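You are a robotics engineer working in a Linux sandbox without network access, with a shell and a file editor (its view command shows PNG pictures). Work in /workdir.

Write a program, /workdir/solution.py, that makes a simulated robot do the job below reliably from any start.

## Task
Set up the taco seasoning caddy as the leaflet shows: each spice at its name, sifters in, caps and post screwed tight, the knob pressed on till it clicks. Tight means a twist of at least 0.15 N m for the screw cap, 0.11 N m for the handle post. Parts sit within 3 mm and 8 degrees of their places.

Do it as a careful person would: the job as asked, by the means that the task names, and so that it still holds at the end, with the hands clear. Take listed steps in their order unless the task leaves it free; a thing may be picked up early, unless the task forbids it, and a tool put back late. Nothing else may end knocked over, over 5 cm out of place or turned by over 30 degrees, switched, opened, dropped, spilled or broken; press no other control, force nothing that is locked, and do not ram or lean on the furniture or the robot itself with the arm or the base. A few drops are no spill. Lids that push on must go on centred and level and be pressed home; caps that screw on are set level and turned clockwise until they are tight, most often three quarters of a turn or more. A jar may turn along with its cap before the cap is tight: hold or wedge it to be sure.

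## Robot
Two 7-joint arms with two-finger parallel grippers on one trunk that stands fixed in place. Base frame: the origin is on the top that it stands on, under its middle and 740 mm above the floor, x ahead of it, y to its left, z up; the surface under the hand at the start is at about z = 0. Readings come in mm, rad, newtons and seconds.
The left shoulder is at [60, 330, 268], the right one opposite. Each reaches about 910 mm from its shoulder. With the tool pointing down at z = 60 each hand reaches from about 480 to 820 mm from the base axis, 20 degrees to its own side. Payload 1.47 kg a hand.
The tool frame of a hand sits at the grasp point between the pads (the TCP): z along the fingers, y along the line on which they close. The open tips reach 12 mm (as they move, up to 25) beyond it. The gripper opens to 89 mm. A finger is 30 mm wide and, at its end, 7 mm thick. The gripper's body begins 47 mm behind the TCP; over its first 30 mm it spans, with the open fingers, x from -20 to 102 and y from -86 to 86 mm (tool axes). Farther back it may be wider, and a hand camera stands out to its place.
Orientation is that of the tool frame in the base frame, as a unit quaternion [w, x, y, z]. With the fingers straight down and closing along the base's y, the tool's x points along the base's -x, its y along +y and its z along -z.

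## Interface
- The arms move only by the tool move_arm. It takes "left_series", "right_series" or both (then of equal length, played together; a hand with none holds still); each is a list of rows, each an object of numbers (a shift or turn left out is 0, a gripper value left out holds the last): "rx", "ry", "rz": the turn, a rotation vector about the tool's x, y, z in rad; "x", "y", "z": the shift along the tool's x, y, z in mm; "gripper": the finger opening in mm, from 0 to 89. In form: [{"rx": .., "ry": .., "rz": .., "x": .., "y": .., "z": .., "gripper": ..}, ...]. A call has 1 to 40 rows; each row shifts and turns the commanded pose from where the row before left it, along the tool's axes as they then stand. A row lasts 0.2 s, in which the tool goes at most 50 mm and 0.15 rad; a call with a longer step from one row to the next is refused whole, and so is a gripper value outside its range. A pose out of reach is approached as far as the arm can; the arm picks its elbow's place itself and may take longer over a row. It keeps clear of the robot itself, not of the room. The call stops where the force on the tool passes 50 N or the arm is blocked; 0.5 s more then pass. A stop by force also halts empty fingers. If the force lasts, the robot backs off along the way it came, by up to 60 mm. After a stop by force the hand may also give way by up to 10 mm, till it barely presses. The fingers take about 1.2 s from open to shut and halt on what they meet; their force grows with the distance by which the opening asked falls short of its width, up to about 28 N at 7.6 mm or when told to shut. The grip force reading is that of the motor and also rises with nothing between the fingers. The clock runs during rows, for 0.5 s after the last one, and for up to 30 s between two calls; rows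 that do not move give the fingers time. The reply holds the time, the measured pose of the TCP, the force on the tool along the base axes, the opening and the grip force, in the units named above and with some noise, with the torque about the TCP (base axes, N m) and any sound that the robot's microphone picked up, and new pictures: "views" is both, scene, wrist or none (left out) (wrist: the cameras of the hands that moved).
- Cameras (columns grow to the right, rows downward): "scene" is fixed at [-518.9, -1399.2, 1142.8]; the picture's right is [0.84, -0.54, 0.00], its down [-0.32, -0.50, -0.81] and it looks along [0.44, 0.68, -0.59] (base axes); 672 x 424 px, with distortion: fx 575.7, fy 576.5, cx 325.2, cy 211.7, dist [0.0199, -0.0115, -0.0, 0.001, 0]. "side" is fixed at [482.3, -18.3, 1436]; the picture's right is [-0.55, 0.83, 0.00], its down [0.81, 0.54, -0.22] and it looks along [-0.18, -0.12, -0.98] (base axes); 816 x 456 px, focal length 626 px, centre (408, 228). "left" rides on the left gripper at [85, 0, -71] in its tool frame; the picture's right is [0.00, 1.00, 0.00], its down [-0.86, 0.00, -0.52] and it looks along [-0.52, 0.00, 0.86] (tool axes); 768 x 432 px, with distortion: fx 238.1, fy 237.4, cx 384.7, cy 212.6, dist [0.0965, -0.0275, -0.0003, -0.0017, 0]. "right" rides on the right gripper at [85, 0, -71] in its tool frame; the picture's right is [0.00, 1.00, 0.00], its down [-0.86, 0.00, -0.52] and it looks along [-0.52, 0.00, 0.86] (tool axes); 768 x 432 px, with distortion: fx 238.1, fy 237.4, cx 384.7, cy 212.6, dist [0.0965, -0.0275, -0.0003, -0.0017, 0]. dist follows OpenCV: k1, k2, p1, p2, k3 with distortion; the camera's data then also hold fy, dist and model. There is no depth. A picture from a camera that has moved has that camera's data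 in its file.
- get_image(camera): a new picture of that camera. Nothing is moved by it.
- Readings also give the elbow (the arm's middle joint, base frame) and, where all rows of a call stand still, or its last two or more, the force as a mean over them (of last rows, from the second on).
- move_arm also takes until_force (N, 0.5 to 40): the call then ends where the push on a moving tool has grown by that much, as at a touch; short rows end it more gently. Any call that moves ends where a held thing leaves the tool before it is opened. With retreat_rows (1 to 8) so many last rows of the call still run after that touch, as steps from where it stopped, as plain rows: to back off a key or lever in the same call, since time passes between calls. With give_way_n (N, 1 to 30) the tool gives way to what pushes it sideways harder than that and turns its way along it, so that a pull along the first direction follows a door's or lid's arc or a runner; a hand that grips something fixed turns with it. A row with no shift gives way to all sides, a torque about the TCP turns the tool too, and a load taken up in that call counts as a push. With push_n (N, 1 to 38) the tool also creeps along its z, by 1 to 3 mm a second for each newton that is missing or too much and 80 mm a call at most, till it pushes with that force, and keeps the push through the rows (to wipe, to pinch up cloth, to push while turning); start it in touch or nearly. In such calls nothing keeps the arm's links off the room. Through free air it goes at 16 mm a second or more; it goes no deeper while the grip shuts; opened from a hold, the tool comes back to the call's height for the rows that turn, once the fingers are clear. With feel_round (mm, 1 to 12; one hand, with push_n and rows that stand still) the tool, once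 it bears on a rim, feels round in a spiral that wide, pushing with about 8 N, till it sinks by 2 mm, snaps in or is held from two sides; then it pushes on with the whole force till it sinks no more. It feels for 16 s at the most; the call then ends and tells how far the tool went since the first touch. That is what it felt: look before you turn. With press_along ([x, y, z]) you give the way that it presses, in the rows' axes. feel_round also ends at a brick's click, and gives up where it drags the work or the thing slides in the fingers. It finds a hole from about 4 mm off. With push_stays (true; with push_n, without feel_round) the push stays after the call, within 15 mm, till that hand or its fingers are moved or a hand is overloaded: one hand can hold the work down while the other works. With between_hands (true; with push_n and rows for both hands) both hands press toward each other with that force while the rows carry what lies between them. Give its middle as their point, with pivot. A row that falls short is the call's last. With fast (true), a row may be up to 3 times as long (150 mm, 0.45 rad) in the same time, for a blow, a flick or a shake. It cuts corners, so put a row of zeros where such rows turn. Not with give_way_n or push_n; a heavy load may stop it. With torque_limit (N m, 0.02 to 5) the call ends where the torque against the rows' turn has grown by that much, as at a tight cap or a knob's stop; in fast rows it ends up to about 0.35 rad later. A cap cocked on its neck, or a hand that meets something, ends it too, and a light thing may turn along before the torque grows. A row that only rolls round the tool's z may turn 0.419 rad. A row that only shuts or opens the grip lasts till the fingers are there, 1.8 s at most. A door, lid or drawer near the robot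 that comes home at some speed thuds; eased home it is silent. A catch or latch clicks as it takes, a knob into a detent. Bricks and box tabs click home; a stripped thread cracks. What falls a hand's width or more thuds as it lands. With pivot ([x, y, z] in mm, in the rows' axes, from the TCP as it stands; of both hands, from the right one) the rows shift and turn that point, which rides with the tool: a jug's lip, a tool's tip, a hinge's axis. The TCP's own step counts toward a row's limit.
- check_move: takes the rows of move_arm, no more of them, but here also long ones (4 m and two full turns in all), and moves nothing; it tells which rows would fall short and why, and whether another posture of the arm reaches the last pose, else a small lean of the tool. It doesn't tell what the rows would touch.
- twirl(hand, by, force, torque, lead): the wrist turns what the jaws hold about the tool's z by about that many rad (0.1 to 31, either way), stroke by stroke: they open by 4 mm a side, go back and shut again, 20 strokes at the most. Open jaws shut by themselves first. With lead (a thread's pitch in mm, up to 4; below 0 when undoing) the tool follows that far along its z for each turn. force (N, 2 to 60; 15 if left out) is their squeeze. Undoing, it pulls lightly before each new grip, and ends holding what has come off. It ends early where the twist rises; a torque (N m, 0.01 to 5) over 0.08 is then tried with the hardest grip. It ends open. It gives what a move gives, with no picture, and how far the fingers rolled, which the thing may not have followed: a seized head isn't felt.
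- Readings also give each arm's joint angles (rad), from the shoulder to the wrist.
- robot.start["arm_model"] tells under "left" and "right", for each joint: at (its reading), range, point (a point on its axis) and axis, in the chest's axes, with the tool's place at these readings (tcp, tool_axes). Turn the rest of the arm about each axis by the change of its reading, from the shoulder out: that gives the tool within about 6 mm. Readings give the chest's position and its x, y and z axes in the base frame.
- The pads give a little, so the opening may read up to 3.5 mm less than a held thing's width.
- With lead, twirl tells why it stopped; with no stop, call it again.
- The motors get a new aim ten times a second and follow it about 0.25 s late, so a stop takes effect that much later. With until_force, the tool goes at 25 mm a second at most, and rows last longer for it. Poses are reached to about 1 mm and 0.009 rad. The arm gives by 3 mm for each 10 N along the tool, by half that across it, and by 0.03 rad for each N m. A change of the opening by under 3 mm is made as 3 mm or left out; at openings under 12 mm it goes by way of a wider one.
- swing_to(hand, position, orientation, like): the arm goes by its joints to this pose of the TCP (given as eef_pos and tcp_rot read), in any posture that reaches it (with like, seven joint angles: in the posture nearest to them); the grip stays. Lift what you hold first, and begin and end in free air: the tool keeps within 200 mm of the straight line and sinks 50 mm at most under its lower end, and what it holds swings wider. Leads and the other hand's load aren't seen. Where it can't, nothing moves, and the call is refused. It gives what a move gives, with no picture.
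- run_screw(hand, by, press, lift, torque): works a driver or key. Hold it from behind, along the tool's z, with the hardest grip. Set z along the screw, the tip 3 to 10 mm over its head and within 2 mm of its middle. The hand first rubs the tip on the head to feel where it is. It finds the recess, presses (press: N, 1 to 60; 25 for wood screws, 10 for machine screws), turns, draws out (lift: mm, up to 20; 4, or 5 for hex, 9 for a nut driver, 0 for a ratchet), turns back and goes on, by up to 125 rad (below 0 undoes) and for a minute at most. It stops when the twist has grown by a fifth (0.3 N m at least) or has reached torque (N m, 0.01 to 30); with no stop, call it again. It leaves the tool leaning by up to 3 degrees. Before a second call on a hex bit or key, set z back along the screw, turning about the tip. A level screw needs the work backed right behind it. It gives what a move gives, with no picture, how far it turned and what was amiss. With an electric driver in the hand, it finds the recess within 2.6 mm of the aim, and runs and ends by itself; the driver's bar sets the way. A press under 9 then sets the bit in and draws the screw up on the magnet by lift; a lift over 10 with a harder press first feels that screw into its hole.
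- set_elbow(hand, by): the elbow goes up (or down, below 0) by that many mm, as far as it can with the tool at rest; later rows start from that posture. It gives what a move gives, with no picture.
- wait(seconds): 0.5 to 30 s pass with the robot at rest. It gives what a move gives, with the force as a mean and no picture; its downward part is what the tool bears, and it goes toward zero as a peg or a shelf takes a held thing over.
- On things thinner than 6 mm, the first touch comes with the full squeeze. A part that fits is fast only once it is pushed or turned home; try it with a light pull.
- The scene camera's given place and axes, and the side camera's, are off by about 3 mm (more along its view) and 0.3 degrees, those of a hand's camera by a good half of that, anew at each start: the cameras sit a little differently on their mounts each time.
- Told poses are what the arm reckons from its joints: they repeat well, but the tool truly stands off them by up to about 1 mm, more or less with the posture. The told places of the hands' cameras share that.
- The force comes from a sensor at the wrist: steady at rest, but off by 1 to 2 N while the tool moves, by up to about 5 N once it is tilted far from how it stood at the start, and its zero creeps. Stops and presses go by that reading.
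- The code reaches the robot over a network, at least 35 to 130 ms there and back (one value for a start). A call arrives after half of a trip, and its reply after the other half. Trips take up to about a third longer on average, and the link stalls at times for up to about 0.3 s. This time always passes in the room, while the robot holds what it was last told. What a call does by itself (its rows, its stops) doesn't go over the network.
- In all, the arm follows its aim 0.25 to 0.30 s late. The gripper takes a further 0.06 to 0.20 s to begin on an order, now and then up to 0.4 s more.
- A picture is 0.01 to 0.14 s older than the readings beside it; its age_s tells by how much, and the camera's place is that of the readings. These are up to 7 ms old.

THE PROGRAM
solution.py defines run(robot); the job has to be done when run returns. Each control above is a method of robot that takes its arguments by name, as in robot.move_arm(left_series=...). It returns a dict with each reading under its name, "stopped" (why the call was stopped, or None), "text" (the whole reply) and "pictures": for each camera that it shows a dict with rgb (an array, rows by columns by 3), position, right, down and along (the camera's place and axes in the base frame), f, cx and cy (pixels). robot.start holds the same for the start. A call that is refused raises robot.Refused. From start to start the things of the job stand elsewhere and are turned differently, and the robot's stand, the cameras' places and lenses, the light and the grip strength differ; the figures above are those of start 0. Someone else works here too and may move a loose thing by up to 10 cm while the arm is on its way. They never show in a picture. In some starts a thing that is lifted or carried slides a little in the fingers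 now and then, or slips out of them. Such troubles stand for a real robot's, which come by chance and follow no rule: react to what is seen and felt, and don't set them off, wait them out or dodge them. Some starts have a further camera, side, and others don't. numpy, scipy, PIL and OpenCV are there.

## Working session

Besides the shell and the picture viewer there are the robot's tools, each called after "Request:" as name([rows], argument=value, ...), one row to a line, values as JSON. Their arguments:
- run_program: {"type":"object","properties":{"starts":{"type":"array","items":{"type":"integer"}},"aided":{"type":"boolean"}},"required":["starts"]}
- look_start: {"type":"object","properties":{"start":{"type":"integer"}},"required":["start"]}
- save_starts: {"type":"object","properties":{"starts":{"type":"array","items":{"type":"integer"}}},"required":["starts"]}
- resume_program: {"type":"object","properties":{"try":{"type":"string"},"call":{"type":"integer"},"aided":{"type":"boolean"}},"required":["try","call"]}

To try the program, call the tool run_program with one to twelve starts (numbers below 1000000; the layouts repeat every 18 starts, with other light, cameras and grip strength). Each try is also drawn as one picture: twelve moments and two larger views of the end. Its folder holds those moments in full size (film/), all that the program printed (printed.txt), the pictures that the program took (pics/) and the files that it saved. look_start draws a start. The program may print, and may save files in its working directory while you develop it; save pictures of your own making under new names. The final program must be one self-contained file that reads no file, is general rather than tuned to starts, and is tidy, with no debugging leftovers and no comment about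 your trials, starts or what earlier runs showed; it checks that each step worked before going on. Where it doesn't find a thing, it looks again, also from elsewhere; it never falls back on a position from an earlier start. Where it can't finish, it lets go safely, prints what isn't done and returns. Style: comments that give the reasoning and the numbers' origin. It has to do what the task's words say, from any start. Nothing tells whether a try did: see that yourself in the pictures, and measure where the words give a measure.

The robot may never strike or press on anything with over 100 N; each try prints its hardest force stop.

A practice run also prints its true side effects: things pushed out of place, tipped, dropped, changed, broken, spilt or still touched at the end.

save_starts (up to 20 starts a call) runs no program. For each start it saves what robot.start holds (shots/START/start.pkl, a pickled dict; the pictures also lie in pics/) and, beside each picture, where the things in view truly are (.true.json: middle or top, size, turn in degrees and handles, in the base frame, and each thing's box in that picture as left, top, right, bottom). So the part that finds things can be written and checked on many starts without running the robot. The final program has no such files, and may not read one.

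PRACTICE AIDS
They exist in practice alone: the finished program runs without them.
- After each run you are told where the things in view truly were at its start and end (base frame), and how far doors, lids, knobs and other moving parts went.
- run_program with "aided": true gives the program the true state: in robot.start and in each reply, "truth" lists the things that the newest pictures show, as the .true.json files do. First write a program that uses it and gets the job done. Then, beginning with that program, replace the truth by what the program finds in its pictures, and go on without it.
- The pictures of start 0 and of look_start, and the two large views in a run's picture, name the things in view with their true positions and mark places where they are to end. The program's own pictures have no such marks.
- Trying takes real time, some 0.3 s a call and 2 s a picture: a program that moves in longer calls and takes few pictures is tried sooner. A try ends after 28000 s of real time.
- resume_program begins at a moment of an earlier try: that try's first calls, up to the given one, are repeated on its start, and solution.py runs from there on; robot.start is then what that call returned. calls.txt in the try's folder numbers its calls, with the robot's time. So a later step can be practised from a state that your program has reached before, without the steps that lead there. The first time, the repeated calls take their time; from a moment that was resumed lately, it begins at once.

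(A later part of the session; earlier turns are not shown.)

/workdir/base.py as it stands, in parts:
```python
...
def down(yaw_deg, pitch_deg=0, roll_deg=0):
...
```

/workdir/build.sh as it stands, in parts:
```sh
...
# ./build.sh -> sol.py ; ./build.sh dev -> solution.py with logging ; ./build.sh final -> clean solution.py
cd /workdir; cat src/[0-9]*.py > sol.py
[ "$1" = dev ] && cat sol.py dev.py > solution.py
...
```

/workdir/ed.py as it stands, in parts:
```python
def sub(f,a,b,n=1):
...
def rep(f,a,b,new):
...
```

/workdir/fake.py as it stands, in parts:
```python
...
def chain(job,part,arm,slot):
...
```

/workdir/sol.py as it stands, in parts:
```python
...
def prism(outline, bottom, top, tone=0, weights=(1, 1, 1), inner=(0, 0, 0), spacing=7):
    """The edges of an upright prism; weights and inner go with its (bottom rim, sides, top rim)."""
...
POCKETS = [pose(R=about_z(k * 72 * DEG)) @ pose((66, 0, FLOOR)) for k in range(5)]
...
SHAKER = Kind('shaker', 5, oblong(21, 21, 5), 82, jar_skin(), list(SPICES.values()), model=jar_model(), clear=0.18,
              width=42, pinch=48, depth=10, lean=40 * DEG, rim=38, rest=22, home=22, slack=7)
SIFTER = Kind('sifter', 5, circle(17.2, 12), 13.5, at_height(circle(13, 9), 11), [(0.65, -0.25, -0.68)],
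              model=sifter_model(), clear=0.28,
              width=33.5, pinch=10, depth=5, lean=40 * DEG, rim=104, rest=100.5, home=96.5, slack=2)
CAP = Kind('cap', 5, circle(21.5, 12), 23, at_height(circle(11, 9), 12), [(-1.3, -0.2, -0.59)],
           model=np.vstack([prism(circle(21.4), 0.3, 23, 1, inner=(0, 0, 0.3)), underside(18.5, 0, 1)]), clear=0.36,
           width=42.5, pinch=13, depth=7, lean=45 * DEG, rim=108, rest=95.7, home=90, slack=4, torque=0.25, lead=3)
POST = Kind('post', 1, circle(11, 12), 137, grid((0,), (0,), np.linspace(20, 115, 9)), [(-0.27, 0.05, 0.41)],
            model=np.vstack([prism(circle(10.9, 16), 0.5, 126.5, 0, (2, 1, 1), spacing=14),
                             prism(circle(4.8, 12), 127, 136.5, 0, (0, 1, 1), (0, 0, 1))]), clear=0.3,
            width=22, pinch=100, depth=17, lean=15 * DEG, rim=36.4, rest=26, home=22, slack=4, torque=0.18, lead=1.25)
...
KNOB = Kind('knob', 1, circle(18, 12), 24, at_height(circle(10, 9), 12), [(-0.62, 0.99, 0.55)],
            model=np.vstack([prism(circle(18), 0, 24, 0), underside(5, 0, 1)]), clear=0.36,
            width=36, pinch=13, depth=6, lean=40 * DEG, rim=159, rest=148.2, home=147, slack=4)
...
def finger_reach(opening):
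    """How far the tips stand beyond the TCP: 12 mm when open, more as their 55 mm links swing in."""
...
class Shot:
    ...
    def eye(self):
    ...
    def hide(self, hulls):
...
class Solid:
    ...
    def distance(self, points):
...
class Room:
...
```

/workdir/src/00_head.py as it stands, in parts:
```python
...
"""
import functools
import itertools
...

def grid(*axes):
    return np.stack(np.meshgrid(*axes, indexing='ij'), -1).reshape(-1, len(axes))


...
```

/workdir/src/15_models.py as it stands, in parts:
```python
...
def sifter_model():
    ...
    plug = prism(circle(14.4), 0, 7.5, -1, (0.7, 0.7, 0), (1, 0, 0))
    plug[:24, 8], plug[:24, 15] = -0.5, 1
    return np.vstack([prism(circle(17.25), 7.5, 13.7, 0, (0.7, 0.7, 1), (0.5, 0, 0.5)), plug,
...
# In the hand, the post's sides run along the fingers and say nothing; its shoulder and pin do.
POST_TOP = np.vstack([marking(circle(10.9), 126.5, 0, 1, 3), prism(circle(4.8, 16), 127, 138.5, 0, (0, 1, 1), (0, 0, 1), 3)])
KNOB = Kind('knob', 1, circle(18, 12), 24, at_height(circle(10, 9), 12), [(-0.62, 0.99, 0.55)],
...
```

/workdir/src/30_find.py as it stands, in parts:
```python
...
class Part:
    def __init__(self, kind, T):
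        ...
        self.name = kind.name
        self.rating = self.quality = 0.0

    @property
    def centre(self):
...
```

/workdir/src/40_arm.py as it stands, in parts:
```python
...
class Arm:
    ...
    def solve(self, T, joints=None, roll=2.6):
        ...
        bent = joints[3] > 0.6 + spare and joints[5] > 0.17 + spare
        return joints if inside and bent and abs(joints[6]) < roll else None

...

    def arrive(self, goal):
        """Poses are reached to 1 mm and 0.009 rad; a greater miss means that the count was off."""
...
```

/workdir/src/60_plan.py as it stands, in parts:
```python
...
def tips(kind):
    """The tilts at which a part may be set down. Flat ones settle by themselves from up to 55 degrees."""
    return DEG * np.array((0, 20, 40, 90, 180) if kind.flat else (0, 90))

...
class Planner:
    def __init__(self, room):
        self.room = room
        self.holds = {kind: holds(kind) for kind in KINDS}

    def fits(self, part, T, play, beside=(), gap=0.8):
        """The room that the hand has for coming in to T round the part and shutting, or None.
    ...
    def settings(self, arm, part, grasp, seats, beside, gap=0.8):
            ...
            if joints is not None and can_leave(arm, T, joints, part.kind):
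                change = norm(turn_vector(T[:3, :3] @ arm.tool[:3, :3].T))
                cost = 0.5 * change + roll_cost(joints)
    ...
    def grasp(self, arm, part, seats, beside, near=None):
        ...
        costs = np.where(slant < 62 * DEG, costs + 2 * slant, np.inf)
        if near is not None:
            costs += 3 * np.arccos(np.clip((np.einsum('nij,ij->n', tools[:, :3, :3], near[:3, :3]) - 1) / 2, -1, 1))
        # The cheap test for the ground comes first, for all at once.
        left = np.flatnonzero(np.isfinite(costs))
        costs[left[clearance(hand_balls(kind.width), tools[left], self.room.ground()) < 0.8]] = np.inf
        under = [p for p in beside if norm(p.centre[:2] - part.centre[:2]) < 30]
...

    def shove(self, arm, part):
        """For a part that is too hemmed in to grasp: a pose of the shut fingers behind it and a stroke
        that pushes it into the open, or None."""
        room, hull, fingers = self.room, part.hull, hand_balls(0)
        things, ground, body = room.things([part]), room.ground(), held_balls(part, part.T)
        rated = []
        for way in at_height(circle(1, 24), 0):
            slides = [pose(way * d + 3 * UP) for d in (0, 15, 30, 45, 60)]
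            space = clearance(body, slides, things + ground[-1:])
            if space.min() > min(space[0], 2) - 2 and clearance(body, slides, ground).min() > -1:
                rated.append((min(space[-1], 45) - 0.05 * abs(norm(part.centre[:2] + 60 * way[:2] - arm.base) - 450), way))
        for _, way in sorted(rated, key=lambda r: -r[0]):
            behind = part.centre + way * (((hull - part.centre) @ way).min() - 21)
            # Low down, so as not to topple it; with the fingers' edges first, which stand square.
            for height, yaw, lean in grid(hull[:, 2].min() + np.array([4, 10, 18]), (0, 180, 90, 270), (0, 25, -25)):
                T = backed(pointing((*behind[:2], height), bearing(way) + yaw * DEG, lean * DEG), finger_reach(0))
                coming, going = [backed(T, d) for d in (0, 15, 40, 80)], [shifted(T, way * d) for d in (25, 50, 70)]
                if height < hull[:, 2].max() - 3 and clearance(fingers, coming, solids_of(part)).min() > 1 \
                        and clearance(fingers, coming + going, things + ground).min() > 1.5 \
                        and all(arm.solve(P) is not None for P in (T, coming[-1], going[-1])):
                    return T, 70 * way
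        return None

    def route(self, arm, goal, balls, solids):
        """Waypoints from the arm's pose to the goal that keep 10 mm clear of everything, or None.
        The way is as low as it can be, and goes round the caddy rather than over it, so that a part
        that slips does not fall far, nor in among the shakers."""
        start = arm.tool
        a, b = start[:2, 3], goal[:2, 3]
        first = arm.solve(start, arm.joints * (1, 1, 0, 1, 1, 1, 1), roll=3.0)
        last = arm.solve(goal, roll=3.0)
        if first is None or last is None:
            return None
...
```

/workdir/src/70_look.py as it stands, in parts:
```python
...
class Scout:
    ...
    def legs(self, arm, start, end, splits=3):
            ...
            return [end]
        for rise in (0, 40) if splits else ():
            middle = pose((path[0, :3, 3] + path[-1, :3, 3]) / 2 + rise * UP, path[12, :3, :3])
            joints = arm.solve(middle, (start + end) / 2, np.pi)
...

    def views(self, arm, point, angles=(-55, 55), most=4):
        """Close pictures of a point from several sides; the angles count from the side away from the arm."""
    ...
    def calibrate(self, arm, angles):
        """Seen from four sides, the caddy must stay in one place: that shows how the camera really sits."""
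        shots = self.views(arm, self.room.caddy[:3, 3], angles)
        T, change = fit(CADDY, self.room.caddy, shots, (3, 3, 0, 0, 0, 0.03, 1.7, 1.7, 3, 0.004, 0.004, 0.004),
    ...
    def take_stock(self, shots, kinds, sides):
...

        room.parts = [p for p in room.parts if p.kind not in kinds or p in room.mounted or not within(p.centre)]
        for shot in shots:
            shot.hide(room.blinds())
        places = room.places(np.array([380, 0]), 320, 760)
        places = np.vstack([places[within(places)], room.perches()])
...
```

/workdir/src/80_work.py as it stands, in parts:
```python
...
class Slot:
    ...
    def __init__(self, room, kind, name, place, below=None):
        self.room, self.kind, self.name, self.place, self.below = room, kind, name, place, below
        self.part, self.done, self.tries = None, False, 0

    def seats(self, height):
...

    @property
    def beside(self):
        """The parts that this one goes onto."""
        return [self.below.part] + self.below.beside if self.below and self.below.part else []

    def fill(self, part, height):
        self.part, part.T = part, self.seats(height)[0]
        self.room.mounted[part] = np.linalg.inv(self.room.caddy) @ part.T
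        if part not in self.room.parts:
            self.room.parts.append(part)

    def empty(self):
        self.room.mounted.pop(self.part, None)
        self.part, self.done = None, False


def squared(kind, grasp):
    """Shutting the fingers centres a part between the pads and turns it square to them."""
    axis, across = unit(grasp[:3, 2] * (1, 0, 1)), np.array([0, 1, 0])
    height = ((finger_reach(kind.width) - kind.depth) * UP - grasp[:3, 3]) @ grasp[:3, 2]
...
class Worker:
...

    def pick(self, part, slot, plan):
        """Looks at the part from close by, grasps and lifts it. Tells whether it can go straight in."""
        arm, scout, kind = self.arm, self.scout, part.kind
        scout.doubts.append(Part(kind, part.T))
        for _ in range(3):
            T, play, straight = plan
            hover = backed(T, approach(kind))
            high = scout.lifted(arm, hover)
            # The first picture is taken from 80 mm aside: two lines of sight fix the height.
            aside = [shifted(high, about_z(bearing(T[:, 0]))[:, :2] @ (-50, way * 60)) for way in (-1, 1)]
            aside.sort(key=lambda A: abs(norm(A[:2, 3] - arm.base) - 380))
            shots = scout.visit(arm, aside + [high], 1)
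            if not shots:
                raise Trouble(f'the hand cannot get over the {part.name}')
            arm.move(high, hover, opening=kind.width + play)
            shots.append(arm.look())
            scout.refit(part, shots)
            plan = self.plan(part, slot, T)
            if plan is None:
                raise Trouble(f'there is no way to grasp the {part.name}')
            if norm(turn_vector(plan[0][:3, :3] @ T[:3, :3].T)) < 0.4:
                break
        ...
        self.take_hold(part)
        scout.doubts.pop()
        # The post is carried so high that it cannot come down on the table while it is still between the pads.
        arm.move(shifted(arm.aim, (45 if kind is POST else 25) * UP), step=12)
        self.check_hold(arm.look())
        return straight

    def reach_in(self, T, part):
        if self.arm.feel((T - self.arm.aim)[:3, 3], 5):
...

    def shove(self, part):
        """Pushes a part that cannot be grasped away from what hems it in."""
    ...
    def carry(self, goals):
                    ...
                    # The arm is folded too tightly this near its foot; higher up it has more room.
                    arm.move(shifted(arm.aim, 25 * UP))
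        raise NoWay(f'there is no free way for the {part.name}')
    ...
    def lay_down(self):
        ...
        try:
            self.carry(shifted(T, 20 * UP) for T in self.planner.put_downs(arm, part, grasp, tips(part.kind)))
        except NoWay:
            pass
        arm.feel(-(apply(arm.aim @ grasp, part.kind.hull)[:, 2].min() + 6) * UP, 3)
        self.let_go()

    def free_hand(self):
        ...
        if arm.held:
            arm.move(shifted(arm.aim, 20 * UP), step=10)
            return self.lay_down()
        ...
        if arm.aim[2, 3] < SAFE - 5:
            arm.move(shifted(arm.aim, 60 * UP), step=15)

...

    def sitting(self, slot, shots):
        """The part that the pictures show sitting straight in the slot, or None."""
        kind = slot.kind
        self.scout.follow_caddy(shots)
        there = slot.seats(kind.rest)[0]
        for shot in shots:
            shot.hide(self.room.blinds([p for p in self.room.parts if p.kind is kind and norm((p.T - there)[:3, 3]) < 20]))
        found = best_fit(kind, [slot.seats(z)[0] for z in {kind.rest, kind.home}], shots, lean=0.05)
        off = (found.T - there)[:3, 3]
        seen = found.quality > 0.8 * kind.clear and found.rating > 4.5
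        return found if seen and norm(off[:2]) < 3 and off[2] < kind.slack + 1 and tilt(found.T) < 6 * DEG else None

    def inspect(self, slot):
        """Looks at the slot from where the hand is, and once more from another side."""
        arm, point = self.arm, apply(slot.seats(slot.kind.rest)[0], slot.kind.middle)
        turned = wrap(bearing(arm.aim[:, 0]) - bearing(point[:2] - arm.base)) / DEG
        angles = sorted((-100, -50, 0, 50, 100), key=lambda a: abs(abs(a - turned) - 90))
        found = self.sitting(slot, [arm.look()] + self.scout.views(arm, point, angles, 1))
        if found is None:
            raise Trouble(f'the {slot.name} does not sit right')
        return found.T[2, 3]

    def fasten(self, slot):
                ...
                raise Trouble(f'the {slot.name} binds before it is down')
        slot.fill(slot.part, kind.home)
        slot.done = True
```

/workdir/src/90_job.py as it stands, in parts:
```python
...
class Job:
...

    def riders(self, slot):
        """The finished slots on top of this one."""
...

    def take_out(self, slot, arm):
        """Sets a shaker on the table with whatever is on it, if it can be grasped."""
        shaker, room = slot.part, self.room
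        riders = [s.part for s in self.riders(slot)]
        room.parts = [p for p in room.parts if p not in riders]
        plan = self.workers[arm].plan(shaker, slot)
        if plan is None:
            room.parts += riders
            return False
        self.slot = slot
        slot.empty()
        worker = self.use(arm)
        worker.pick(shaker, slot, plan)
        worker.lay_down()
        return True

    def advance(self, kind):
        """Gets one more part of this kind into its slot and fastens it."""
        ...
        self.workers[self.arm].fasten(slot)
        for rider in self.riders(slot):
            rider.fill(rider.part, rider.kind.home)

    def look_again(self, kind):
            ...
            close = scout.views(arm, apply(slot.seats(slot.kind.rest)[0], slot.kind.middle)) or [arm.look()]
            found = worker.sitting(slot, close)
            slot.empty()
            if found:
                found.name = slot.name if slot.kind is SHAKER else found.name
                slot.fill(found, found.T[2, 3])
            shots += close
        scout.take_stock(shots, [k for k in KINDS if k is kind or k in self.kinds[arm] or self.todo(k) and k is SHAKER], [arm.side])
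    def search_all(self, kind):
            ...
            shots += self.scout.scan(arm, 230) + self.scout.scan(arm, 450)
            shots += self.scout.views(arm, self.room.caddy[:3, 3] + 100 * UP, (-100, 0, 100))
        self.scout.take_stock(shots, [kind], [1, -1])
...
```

```bash
cd /workdir; cp -r src tmp/src_ctx7; cat > /tmp/e1.py <<'E'
import sys; sys.path.insert(0,'/workdir')
from ed import *
# post top
rep('15_models.py','POST_TOP = ','KNOB = ','''POST_TOP = np.vstack([prism(circle(10.9), 120, 126.5, 0, (0, 0, 0), (0, 0, 1), 3), prism(circle(4.9, 16), 129, 135, 0, (0, 1, 0)),
                      prism(circle(3.3, 16), 136, 138, 0, (0, 0, 0), (0, 0, 1.5), 3)])
''')
sub('15_models.py','plug[:24, 8], plug[:24, 15] = -0.5, 1','plug[:24, 8] = -0.5')
# berth
sub('40_arm.py','''        return joints if inside and bent and abs(joints[6]) < roll else None''','''        # The robot lets no wrist or hand come within some 190 mm of the other arm's foot and shoulder.
        apart = norm(np.vstack([points[4:], T[:3, 3]])[:, :2] - self.base * (1, -1)).min() > 215
        return joints if inside and bent and apart and abs(joints[6]) < roll else None''')
# failed grasps, tips
sub('60_plan.py','''        self.holds = {kind: holds(kind) for kind in KINDS}
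''','''        self.holds = {kind: holds(kind) for kind in KINDS}
        self.failed = []        # tool poses at which a grasp came to nothing
''')
sub('60_plan.py','''        if near is not None:
            costs += 3 * np.arccos(np.clip((np.einsum('nij,ij->n', tools[:, :3, :3], near[:3, :3]) - 1) / 2, -1, 1))
''','''        if near is not None:
            costs += 3 * angle_between(tools, near)
        for T in self.failed:
            costs += 6 * (angle_between(tools, T) < 0.35) * (norm(tools[:, :3, 3] - T[:3, 3]) < 25)
''')
sub('60_plan.py','norm(turn_vector(T[:3, :3] @ arm.tool[:3, :3].T))','angle_between(T, arm.tool)')
sub('60_plan.py','''                change = angle_between(T, arm.tool)
                cost = 0.5 * change + roll_cost(joints)''','''                cost = 0.5 * angle_between(T, arm.tool) + roll_cost(joints)''')
sub('00_head.py','''def grid(*axes):''','''def angle_between(A, B):
    """How far a pose (or each of a stack) is turned against another."""
    return np.arccos(np.clip(((A[..., :3, :3] * B[:3, :3]).sum((-1, -2)) - 1) / 2, -1, 1))


def grid(*axes):''')
sub('60_plan.py','''    """The tilts at which a part may be set down. Flat ones settle by themselves from up to 55 degrees."""
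    return DEG * np.array((0, 20, 40, 90, 180) if kind.flat else (0, 90))''','''    """The tilts at which a part may be set down. Flat ones settle by themselves from up to 55 degrees;
    on their edge they are best let go leaning towards their foot, or they may fall back on their head."""
    return DEG * np.array((0, 20, 40, 85, 90, 180) if kind.flat else (0, 90))''')
# travel and views
sub('70_look.py','''        for rise in (0, 40) if splits else ():
            middle = pose((path[0, :3, 3] + path[-1, :3, 3]) / 2 + rise * UP, path[12, :3, :3])''','''        half_way = (path[0, :3, 3] + path[-1, :3, 3]) / 2
        for shift in ((0, 0, 0), (0, 0, 40), (*80 * unit(arm.base - half_way[:2]), 40)) if splits else ():
            middle = pose(half_way + shift, path[12, :3, :3])''')
rep('70_look.py','    def views(','        yaws = ','''    def views(self, arm, point, angles=(-55, 55, -110, 110, 0), most=2):
        """Close pictures of a point from several sides; the angles count from the side away from the arm."""
        # Near the trunk or its own foot, and at the end of its reach, the hand has to stand off and look across.
        away = np.array([max(point[0], 200), point[1]]) - arm.base
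        over = np.r_[arm.base + np.clip(norm(away), 260, 640) * unit(away), max(175, point[2] + 85)]
''')
sub('70_look.py','self.views(arm, self.room.caddy[:3, 3], angles)','self.views(arm, self.room.caddy[:3, 3], angles, 4)')
sub('90_job.py','100 * UP, (-100, 0, 100))','100 * UP, (-100, 0, 100), 3)')
sub('70_look.py','room.places(np.array([380, 0]), 320, 760)','room.places(np.array([340, 0]), 360, 760)')
E
python3 /tmp/e1.py && ./build.sh && cat t31.py
```

```text
# Monte Carlo: a part fallen in among the shakers
from fake import *
rng=np.random.default_rng(int(sys.argv[1])); N=int(sys.argv[2]); kinds=[KD[k] for k in sys.argv[3].split(',')]
for it in range(N):
    run=rng.choice(['016_start0','016_start3','016_start8','016_start5','016_start7'])
    job,p=job_at('runs/'+run,50); room=job.room; kind=kinds[it%len(kinds)]
    room.parts=[q for q in room.parts if q not in room.mounted]; room.mounted={}
    slots=[]
    for k in range(5):
        a=Slot(room,SHAKER,'j%d'%k,POCKETS[k]); b=Slot(room,SIFTER,'s',POCKETS[k],a); slots+=[a,b,Slot(room,CAP,'c',POCKETS[k],b)]
    a=Slot(room,POST,'p',np.eye(4)); slots+=[a,Slot(room,KNOB,'k',np.eye(4),a)]; job.slots=slots
    for kk in KINDS:
        ss=[s for s in slots if s.kind is kk]; ps=[q for q in room.parts if q.kind is kk]; rng.shuffle(ss); rng.shuffle(ps)
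        ps+=[Part(kk,np.eye(4)) for _ in range(len(ss)-len(ps))]
        for s,q in list(zip(ss,ps))[:-1 if kk is kind else None]: s.fill(q,kk.home); s.done=True
        if kk is kind: slot,part=ss[-1],ps[len(ss)-1]; break
    arm=job.left if kind in (SHAKER,POST) else job.right
    if part not in room.parts: room.parts.append(part)
    while True:
        r,a=rng.uniform(0,105),rng.uniform(0,6.3); xy=room.caddy[:2,3]+r*np.array([np.cos(a),np.sin(a)])
        tl=rng.choice([20,25,30,80,100] if kind is POST else [0,180,90,20,45,160])
        R=about_z(rng.uniform(0,6.3))@turn((0,tl*DEG,0))
        part.T=pose((*xy,22)-R@kind.middle*(1,1,0)-UP*(kind.hull@R[2]).min(),R)
        for up in range(0,17,2):
            pts=held_balls(part,shifted(part.T,up*UP)); pts=np.vstack([pts,np.c_[apply(shifted(part.T,up*UP),np.outer(np.linspace(kind.radius,kind.height-kind.radius,12) if not kind.flat else [kind.height/2],UP)),np.full(1 if kind.flat else 12,min(kind.radius,kind.height/2))]])
            if clearance(pts,np.eye(4),room.things([part]))[0]>-0.5: break
        else: continue
        part.T=shifted(part.T,up*UP); break
    if os.environ.get('I') and str(it) not in os.environ['I'].split(','): continue
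    f=Fake(job); arm.robot=f; arm.look=lambda:None; job.scout.refit=lambda *a:None; job.arm=arm
    w=job.workers[arm]; w.check_hold=lambda s:None; t=time.time(); set_tool(job,arm.name,pointing((300,arm.side*580,240),arm.side*30*DEG),opening=60)
    def feel(shift,force): arm.move(shifted(arm.aim,(-20*UP if arm.held else shift))); return False
    arm.feel=feel; out=[]; ok=False
    op=w.pick
    def pick(p,*a): f.part=p; return op(p,*a)
    w.pick=pick; w.shove=lambda p:None
    for step in range(5):
        try:
            c=job.choose(kind)
            if c:
                if c[2] is not arm: out.append('other arm'); ok=True; break
                st=w.pick(part,slot,c[3]); out.append(f'grasp slant {180-tilt(arm.tool)/DEG:.0f} st {st}'); w.lay_down(); ok=True; break
            job.make_room(kind)
        except Trouble as e:
            out.append(str(e)[4:22])
            if 'taken out' not in str(e): ok='pushed' in str(e); break
    print('OK ' if ok else 'BAD',run[-1],kind.name,f'r{r:.0f} a{a/DEG:.0f} tilt {tl} up {up}',f'{time.time()-t:.0f}s',' | '.join(out),{k:round(float(v),1) for k,v in f.worst.items()},flush=True)
```

```bash
cd /workdir; cat > /tmp/e2.py <<'E'
import sys; sys.path.insert(0,'/workdir')
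from ed import *
sub('30_find.py','''        self.rating = self.quality = 0.0
''','''        self.rating = self.quality = 0.0
        self.kept = False       # set aside by the robot, and not to be searched for
''')
sub('70_look.py','p.kind not in kinds or p in room.mounted or not','p.kind not in kinds or p in room.mounted or p.kept or not')
sub('40_arm.py','''    def arrive(self, goal):''','''    def rise(self, by):
        """Straight up, as far as the arm can."""
        with contextlib.suppress(FellShort):
            self.move(shifted(self.aim, by * UP), step=12)

    def arrive(self, goal):''')
sub('00_head.py','import functools','import contextlib\nimport functools')
sub('80_work.py','''        self.part, self.done, self.tries = None, False, 0
''','''        self.part, self.above, self.done, self.tries = None, None, False, 0
        if below:
            below.above = self
''')
rep('80_work.py','    def fill(','def squared','''    @property
    def riders(self):
        """The finished slots on top of this one, from the lowest up."""
        return [self.above] + self.above.riders if self.above and self.above.done else []

    def fill(self, part, height):
        room = self.room
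        self.part, part.name, part.T = part, self.name, self.seats(height)[0]
        room.mounted[part] = np.linalg.inv(room.caddy) @ part.T
        room.parts += [s.part for s in (self, *self.riders) if s.part not in room.parts]

    def empty(self):
        room = self.room
        room.mounted.pop(self.part, None)
        room.parts = [p for p in room.parts if all(p is not s.part for s in self.riders)]
        self.part, self.done = None, False


''')
rep('80_work.py','    def pick(','        for _ in range(3):','''    def pick(self, part, slot, plan):
        """Grasps and lifts the part. Tells whether it can go straight in."""
        part.kept, seen = False, Part(part.kind, part.T)
        try:
            straight = self.close_in(part, slot, plan)
        except Trouble as trouble:
            # Next time another grasp is to be tried, and if the arm was not at fault, another find.
            self.planner.failed.append(plan[0])
            if not isinstance(trouble, (NoWay, FellShort)):
                self.scout.doubts.append(seen)
            raise
        # The post is carried so high that it cannot come down on the table while it is still between the pads.
        self.arm.rise(45 if part.kind is POST else 25)
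        if straight:
            self.check_hold(self.arm.look())
        return straight

    def close_in(self, part, slot, plan):
        """Looks at the part from ever closer, corrects the grasp each time, and shuts the fingers."""
        arm, scout, kind = self.arm, self.scout, part.kind
''')
sub('80_work.py',"raise Trouble(f'the hand cannot get over","raise NoWay(f'the hand cannot get over")
sub('80_work.py',"raise Trouble(f'there is no way to grasp","raise NoWay(f'there is no way to grasp")
sub('80_work.py','if norm(turn_vector(plan[0][:3, :3] @ T[:3, :3].T)) < 0.4:','if angle_between(plan[0], T) < 0.4:')
rep('80_work.py','''        scout.doubts.pop()
        # The post is carried''','    def reach_in','''        return straight

''')
sub('80_work.py','arm.move(shifted(arm.aim, 25 * UP))','arm.rise(25)')
sub('80_work.py','arm.move(shifted(arm.aim, 20 * UP), step=10)','arm.rise(20)')
sub('80_work.py','arm.move(shifted(arm.aim, 60 * UP), step=15)','arm.rise(60)')
sub('80_work.py','''        try:
            self.carry(shifted(T, 20 * UP) for T in self.planner.put_downs(arm, part, grasp, tips(part.kind)))
        except NoWay:
            pass
''','''        with contextlib.suppress(NoWay):
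            self.carry(shifted(T, 20 * UP) for T in self.planner.put_downs(arm, part, grasp, tips(part.kind)))
''')
rep('80_work.py','    def sitting(','    def inspect','''    def sitting(self, slot, shots):
        """The height at which the pictures show a part sitting straight in the slot, or None.
        A shaker that comes back with its sifter or cap on is judged by that, since it hides the spice."""
        top = [slot, *slot.riders][-1]
        kind, there = top.kind, top.seats(top.kind.rest)[0]
        self.scout.follow_caddy(shots)
        for shot in shots:
            shot.hide(self.room.blinds([p for p in self.room.parts if p.kind is kind and norm((p.T - there)[:3, 3]) < 20]))
        found = best_fit(kind, [there, top.seats(kind.home)[0]], shots, lean=0.05)
        off = (found.T - there)[:3, 3]
        seen = found.quality > 0.8 * kind.clear and found.rating > 4.5
        if seen and norm(off[:2]) < 3 and off[2] < kind.slack + 1 and tilt(found.T) < 6 * DEG:
            return found.T[2, 3] - kind.home + slot.kind.home
        return None

''')
sub('80_work.py','''        found = self.sitting(slot, [arm.look()] + self.scout.views(arm, point, angles, 1))
        if found is None:
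            raise Trouble(f'the {slot.name} does not sit right')
        return found.T[2, 3]''','''        height = self.sitting(slot, [arm.look()] + self.scout.views(arm, point, angles, 1))
        if height is None:
            raise Trouble(f'the {slot.name} does not sit right')
        return height''')
rep('90_job.py','    def riders(','    def advance','''    def take_out(self, slot, arm):
        """Sets a shaker on the table with whatever is on it, if it can be grasped."""
        shaker, worker = slot.part, self.workers[arm]
        slot.empty()
        plan = worker.plan(shaker, slot)
        if plan is None:
            worker.finish(slot, shaker)
            return False
        self.slot = slot
        self.use(arm).pick(shaker, slot, plan)
        worker.lay_down()
        shaker.kept = True
        return True

''')
sub('90_job.py','''        for rider in self.riders(slot):
            rider.fill(rider.part, rider.kind.home)
''','')
sub('90_job.py','''            found = worker.sitting(slot, close)
            slot.empty()
            if found:
                found.name = slot.name if slot.kind is SHAKER else found.name
                slot.fill(found, found.T[2, 3])
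''','''            height = worker.sitting(slot, close)
            slot.empty()
            if height is not None:
                slot.fill(Part(slot.kind, np.eye(4)), height)
''')
sub('90_job.py','worker.finish(slot, shaker)','slot.finish(shaker)')
sub('80_work.py','''        slot.fill(slot.part, kind.home)
        slot.done = True''','''        slot.finish(slot.part)''')
sub('80_work.py','''    def empty(self):''','''    def finish(self, part):
        self.fill(part, self.kind.home)
        self.done = True

    def empty(self):''')
rep('60_plan.py','    def shove(','    def route(','''    def shove(self, arm, part):
        """For a part that is too hemmed in to grasp: a pose of the shut fingers behind it and a stroke
        that pushes it some 55 mm into the open, or None."""
        room, hull, fingers = self.room, part.hull, hand_balls(0)
        things, ground, body = room.things([part]), room.ground(), held_balls(part, part.T)

        def ease(xy):
            """The hand is at its freest 450 mm from the arm's foot, and well ahead of the trunk."""
            out = norm(xy - arm.base)
            return -0.05 * abs(out - 450) - max(0, 260 - out, out - 680) - max(0, 200 - xy[0])

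        rated = []
        for way in at_height(circle(1, 24), 0):
            slides = [pose(way * d + 3 * UP) for d in (0, 15, 30, 45, 60)]
            space = np.minimum(clearance(body, slides, things + ground[-1:]), 45)
            gain = space[-1] - space[0] + ease((part.centre + 60 * way)[:2]) - ease(part.centre[:2])
            if gain > 0 and space.min() > min(space[0], 2) - 2 and clearance(body, slides, ground).min() > -1:
                rated.append((gain, way))
        # Low down, so as not to topple it; best with the fingers' edges first, which stand square.
        choices = grid(hull[:, 2].min() + np.array([4, 10, 18]), (0, 25, -25, 45, -45), (0, 180, 90, 270), (21, 36, 51))
        for _, way in sorted(rated, key=lambda r: -r[0]):
            for height, lean, yaw, gap in choices[choices[:, 0] < hull[:, 2].max() - 3]:
                behind = part.centre + way * (((hull - part.centre) @ way).min() - gap)
                T = backed(pointing((*behind[:2], height), bearing(way) + yaw * DEG, lean * DEG), finger_reach(0))
                coming = [backed(T, d) for d in (0, 15, 40, 80)]
                going = [shifted(T, way * d) for d in np.linspace(0, gap + 45, 4)]
                if clearance(fingers, coming, solids_of(part)).min() > 1 and clearance(fingers, coming + going, things + ground).min() > 1.5 \\
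                        and all(arm.solve(P) is not None for P in (T, coming[-1], going[-1])):
                    return T, (gap + 45) * way
        return None

''')
E
python3 /tmp/e2.py && ./build.sh && cat > t44.py <<'E'
# Monte Carlo: a part fallen near the robot (planner only, with shoves)
from fake import *
rng=np.random.default_rng(int(sys.argv[1])); N=int(sys.argv[2]); kinds=[KD[k] for k in sys.argv[3].split(',')]; X=eval(sys.argv[4])
def scene(run,kind):
    job,p=job_at('runs/'+run,50); room=job.room
    room.parts=[q for q in room.parts if q not in room.mounted]; room.mounted={}; slots=[]
    for k in range(5):
        a=Slot(room,SHAKER,'j%d'%k,POCKETS[k]); b=Slot(room,SIFTER,'s',POCKETS[k],a); slots+=[a,b,Slot(room,CAP,'c',POCKETS[k],b)]
    a=Slot(room,POST,'p',np.eye(4)); slots+=[a,Slot(room,KNOB,'k',np.eye(4),a)]; job.slots=slots
    for kk in KINDS:
        ss=[s for s in slots if s.kind is kk]; ps=[q for q in room.parts if q.kind is kk]; rng.shuffle(ss); rng.shuffle(ps)
        ps+=[Part(kk,np.eye(4)) for _ in range(len(ss)-len(ps))]
        for s,q in list(zip(ss,ps))[:-1 if kk is kind else None]: s.finish(q)
        if kk is kind: slot,part=ss[-1],ps[len(ss)-1]; break
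    if part not in room.parts: room.parts.append(part)
    if kind is SHAKER: part.name=slot.name
    return job,slot,part
for it in range(N):
    run=rng.choice(['016_start0','016_start3','016_start8','016_start5','016_start7']); kind=kinds[it%len(kinds)]
    job,slot,part=scene(run,kind); room=job.room; side=1 if kind in (SHAKER,POST) else -1
    mode=rng.choice(['lying'] if kind in (SHAKER,POST) else ['flip','lying','up'])
    while True:
        xy=np.array([rng.uniform(*X),room.caddy[1,3]+side*rng.uniform(-200,430)])
        R=about_z(rng.uniform(0,6.3))@turn((0,dict(lying=90,flip=180,up=0)[mode]*DEG,0))
        part.T=pose((*xy,room.height(xy)[0])-R@kind.middle*(1,1,0)-UP*(kind.hull@R[2]).min(),R)
        pts=held_balls(part,part.T)
        if np.ptp(room.height(pts[:,:2]))==0 and clearance(pts,np.eye(4),room.things([part]))[0]>1 and min(s.distance(part.centre) for s in room.things([part]))>kind.radius: break
    if os.environ.get('I') and str(it) not in os.environ['I'].split(','): continue
    out=[]; t=time.time(); ok=False; head=f'{it} {run[-1]} {kind.name} {mode} {xy.round()} axis {bearing(part.T[:,2])/DEG:.0f}'
    for step in range(5):
        c=job.choose(kind)
        if c:
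            for w in job.workers.values(): w.check_hold=lambda s:None
            ok,o,_=chain(job,part,c[2],slot); out+=[c[2].name]+o; break
        pl=next((p for p in (job.planner.shove(arm,part) for _,_,arm in job.options(kind)) if p),None)
        if pl is None: out.append('stuck'); break
        part.T=shifted(part.T,unit(pl[1])*52); out.append(f'shove {bearing(pl[1])/DEG:.0f} sl{180-tilt(pl[0])/DEG:.0f}')
    print('OK ' if ok else 'BAD',head,f'{time.time()-t:.0f}s',' | '.join(out)[:150],flush=True)
E
(python3 t44.py 1 40 jar,post '(0,170)' > tmp/mc1.txt 2>&1 &) ; timeout 560 python3 t44.py 2 30 sifter,cap,knob '(0,170)' > tmp/mc2.txt 2>&1; cut -c1-170 tmp/mc1.txt tmp/mc2.txt
```

```text
OK  0 8 shaker lying [ 72. 221.] axis 148 3s left | L-130 sl40 j0.2 >[411. 111.] t90 j0.5 | L50 sl40 j-0.8 >[571. 231.] t0 j-2.4 | L0 sl0 j-1.2 | {'clear': 3.7}
BAD 1 5 post lying [167. 306.] axis -98 2s stuck
OK  2 8 shaker lying [132.  86.] axis -29 2s left | L55 sl35 j0.3 >[571. 231.] t0 j-2.4 | L0 sl0 j-1.2 | {'clear': 5.9}
BAD 3 8 post lying [ 136. -180.] axis 29 5s stuck
OK  4 0 shaker lying [ 142. -223.] axis 78 3s right | L50 sl40 j-0.1 >[ 607. -535.] t0 j-2.3 | L0 sl0 j0.2 | {'clear': 5.3}
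BAD 5 5 post lying [ 131. -167.] axis -60 11s stuck
OK  6 3 shaker lying [118. -87.] axis 143 4s left | L-105 sl15 j0.6 >[415. 222.] t90 j0.4 | L50 sl40 j-0.7 >[575. 322.] t0 j-2.4 | L0 sl0 j0.2 | {'clear': 5.3}
BAD 7 3 post lying [  44. -154.] axis 93 3s stuck
BAD 8 7 shaker lying [124.  81.] axis 162 1s left | the left hand cannot get above [131.  79.]
BAD 9 5 post lying [  85. -252.] axis 176 4s stuck
OK  10 5 shaker lying [131.  31.] axis 54 2s left | L55 sl35 j0.8 >[568. 235.] t0 j-2.4 | L0 sl0 j1.6 | {'clear': 5.9, 'lost': 1.0}
OK  11 3 post lying [ 61. 204.] axis 138 5s left | L-130 sl40 j0.2 >[395. 242.] t90 j-0.2 | L-90 sl0 j-0.5 >[575. 322.] t90 j-0.7 | L45 sl45 j0.8 >[575. 322.] t0 j2.1 | L
OK  12 8 shaker lying [ 49. 171.] axis 160 3s left | L-125 sl35 j0.4 >[411. 111.] t90 j0.5 | L50 sl40 j-0.8 >[571. 231.] t0 j-2.4 | L0 sl0 j-1.2 | {'clear': 4.2}
BAD 13 5 post lying [ 102. -119.] axis -77 17s shove -90 sl25 | stuck
BAD 14 5 shaker lying [90. 85.] axis 12 158s left | L55 sl35 j0.6 >[90. 85.] t90 j0.6 | L55 sl35 j0.6 >[90. 85.] t90 j0.6 | L55 sl35 j0.6 >[90. 85.] t90 j0.6 | L55 sl35 j
OK  15 7 post lying [27. 94.] axis 7 3s left | L55 sl35 j0.7 >[518. 384.] t0 j-2.4 | L0 sl0 j-1.4 | {'clear': 4.5}
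BAD 16 3 shaker lying [  54. -186.] axis -62 11s shove 150 sl25 | shove -15 sl25 | stuck
BAD 17 5 post lying [  5. 208.] axis -76 2s shove -45 sl25 | stuck
OK  18 8 shaker lying [164. 107.] axis -18 2s left | L55 sl35 j0.3 >[571. 231.] t0 j-2.4 | L0 sl0 j-1.2 | {'clear': 5.9}
BAD 19 0 post lying [  43. -149.] axis -18 1s right | the right hand cannot get above [  34. -146.]
BAD 20 8 shaker lying [   8. -257.] axis 29 4s stuck
BAD 21 3 post lying [ 81. 141.] axis 77 8s stuck
BAD 22 8 shaker lying [ 142. -268.] axis -61 3s stuck
OK  0 7 sifter flip [  74. -170.] axis 153 3s right | L145 sl35 j0.2 >[ 558. -286.] t85 j-2.5 | L-85 sl0 j1.5 >[ 558. -286.] t40 j0.7 | L0 sl0 j0.9 | {'clear': 1.0}
OK  1 3 cap up [ 150. -228.] axis 0 3s right | L-25 sl25 j0.2 | {'clear': 5.4}
OK  2 3 knob flip [ 17. 176.] axis -107 4s left | L140 sl40 j0.4 >[555. 342.] t85 j-2.5 | L80 sl5 j-1.3 >[555. 342.] t20 j-2.5 | L0 sl0 j-0.3 | {'clear': 1.0}
BAD 3 8 sifter flip [103.  29.] axis 7 355s right | L145 sl35 j0.6 >[103.  29.] t180 j0.6 | L145 sl35 j0.5 >[103.  29.] t180 j0.6 | L145 sl35 j0.5 >[103.  29.] t180 j0.6 
BAD 4 7 cap flip [141. 182.] axis 21 14s left | L145 sl35 j0.5 >[558. 324.] t85 j-2.6 | L-85 sl0 j1.7 >[558. 324.] t85 j1.7 views(1, 5) | L-85 sl0 j1.7 >[558. 324.] t85 j
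OK  5 8 knob lying [131.  59.] axis 67 1s left | L-40 sl52 j-2.4 | {'clear': 1.8}
OK  6 0 sifter flip [ 106. -243.] axis 161 4s right | L145 sl35 j-0.0 >[ 607. -535.] t85 j-2.3 | L-80 sl5 j1.5 >[ 607. -535.] t40 j0.8 | L0 sl0 j-1.4 | {'clear': 1.0}
OK  7 3 cap lying [ 49. 134.] axis 1 2s left | L45 sl45 j0.4 | {'clear': 6.6}
OK  8 0 knob up [ 107. -437.] axis 0 2s right | L-30 sl30 j0.0 | {'clear': 4.3}
OK  9 8 sifter flip [ 111. -500.] axis 55 2s right | L145 sl35 j-0.0 >[ 609. -436.] t85 j-2.4 | L-80 sl5 j1.7 >[ 609. -436.] t40 j0.9 | L0 sl0 j1.4 | {'clear': 1.0}
OK  10 0 cap flip [ 122. -150.] axis 27 4s right | L140 sl40 j0.1 >[ 527. -515.] t85 j-2.5 | L-65 sl20 j2.1 >[ 527. -515.] t20 j0.6 | L0 sl0 j1.2 | {'clear': 1.0}
OK  11 0 knob flip [  59. -423.] axis -95 3s right | L140 sl40 j-0.0 >[ 527. -535.] t85 j-2.5 | L80 sl5 j-1.3 >[ 527. -535.] t20 j-2.5 | L0 sl0 j1.4 | {'clear': 1.0}
OK  12 7 sifter up [ 164. -371.] axis 0 2s right | L-30 sl30 j0.0 | {'clear': 6.1}
OK  13 7 cap up [  60. -155.] axis 0 2s right | L-25 sl25 j0.4 | {'clear': 5.4}
OK  14 3 knob flip [125.  87.] axis 108 4s right | L140 sl40 j0.5 >[ 569. -336.] t85 j-2.5 | L80 sl5 j-1.3 >[ 569. -336.] t20 j-2.5 | L0 sl0 j-0.5 | {'clear': 1.0}
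OK  15 0 sifter lying [  75. -140.] axis -37 5s shove 45 sl25 | right | L-55 sl35 j-2.4 >[ 607. -535.] t20 j1.0 | L0 sl0 j0.9 | {'clear': 1.0, 'lost': 1.0}
OK  16 7 cap flip [ 138. -181.] axis 137 4s right | L145 sl35 j0.2 >[ 558. -286.] t85 j-2.5 | L-85 sl0 j1.5 >[ 558. -286.] t40 j0.7 | L0 sl0 j0.9 | {'clear': 1.0}
OK  17 3 knob lying [ 162. -289.] axis 47 1s right | L-35 sl60 j2.5 | {'clear': 1.4}
OK  18 3 sifter up [151.  -5.] axis 0 1s right | L-5 sl5 j0.4 | {'clear': 5.2}
```

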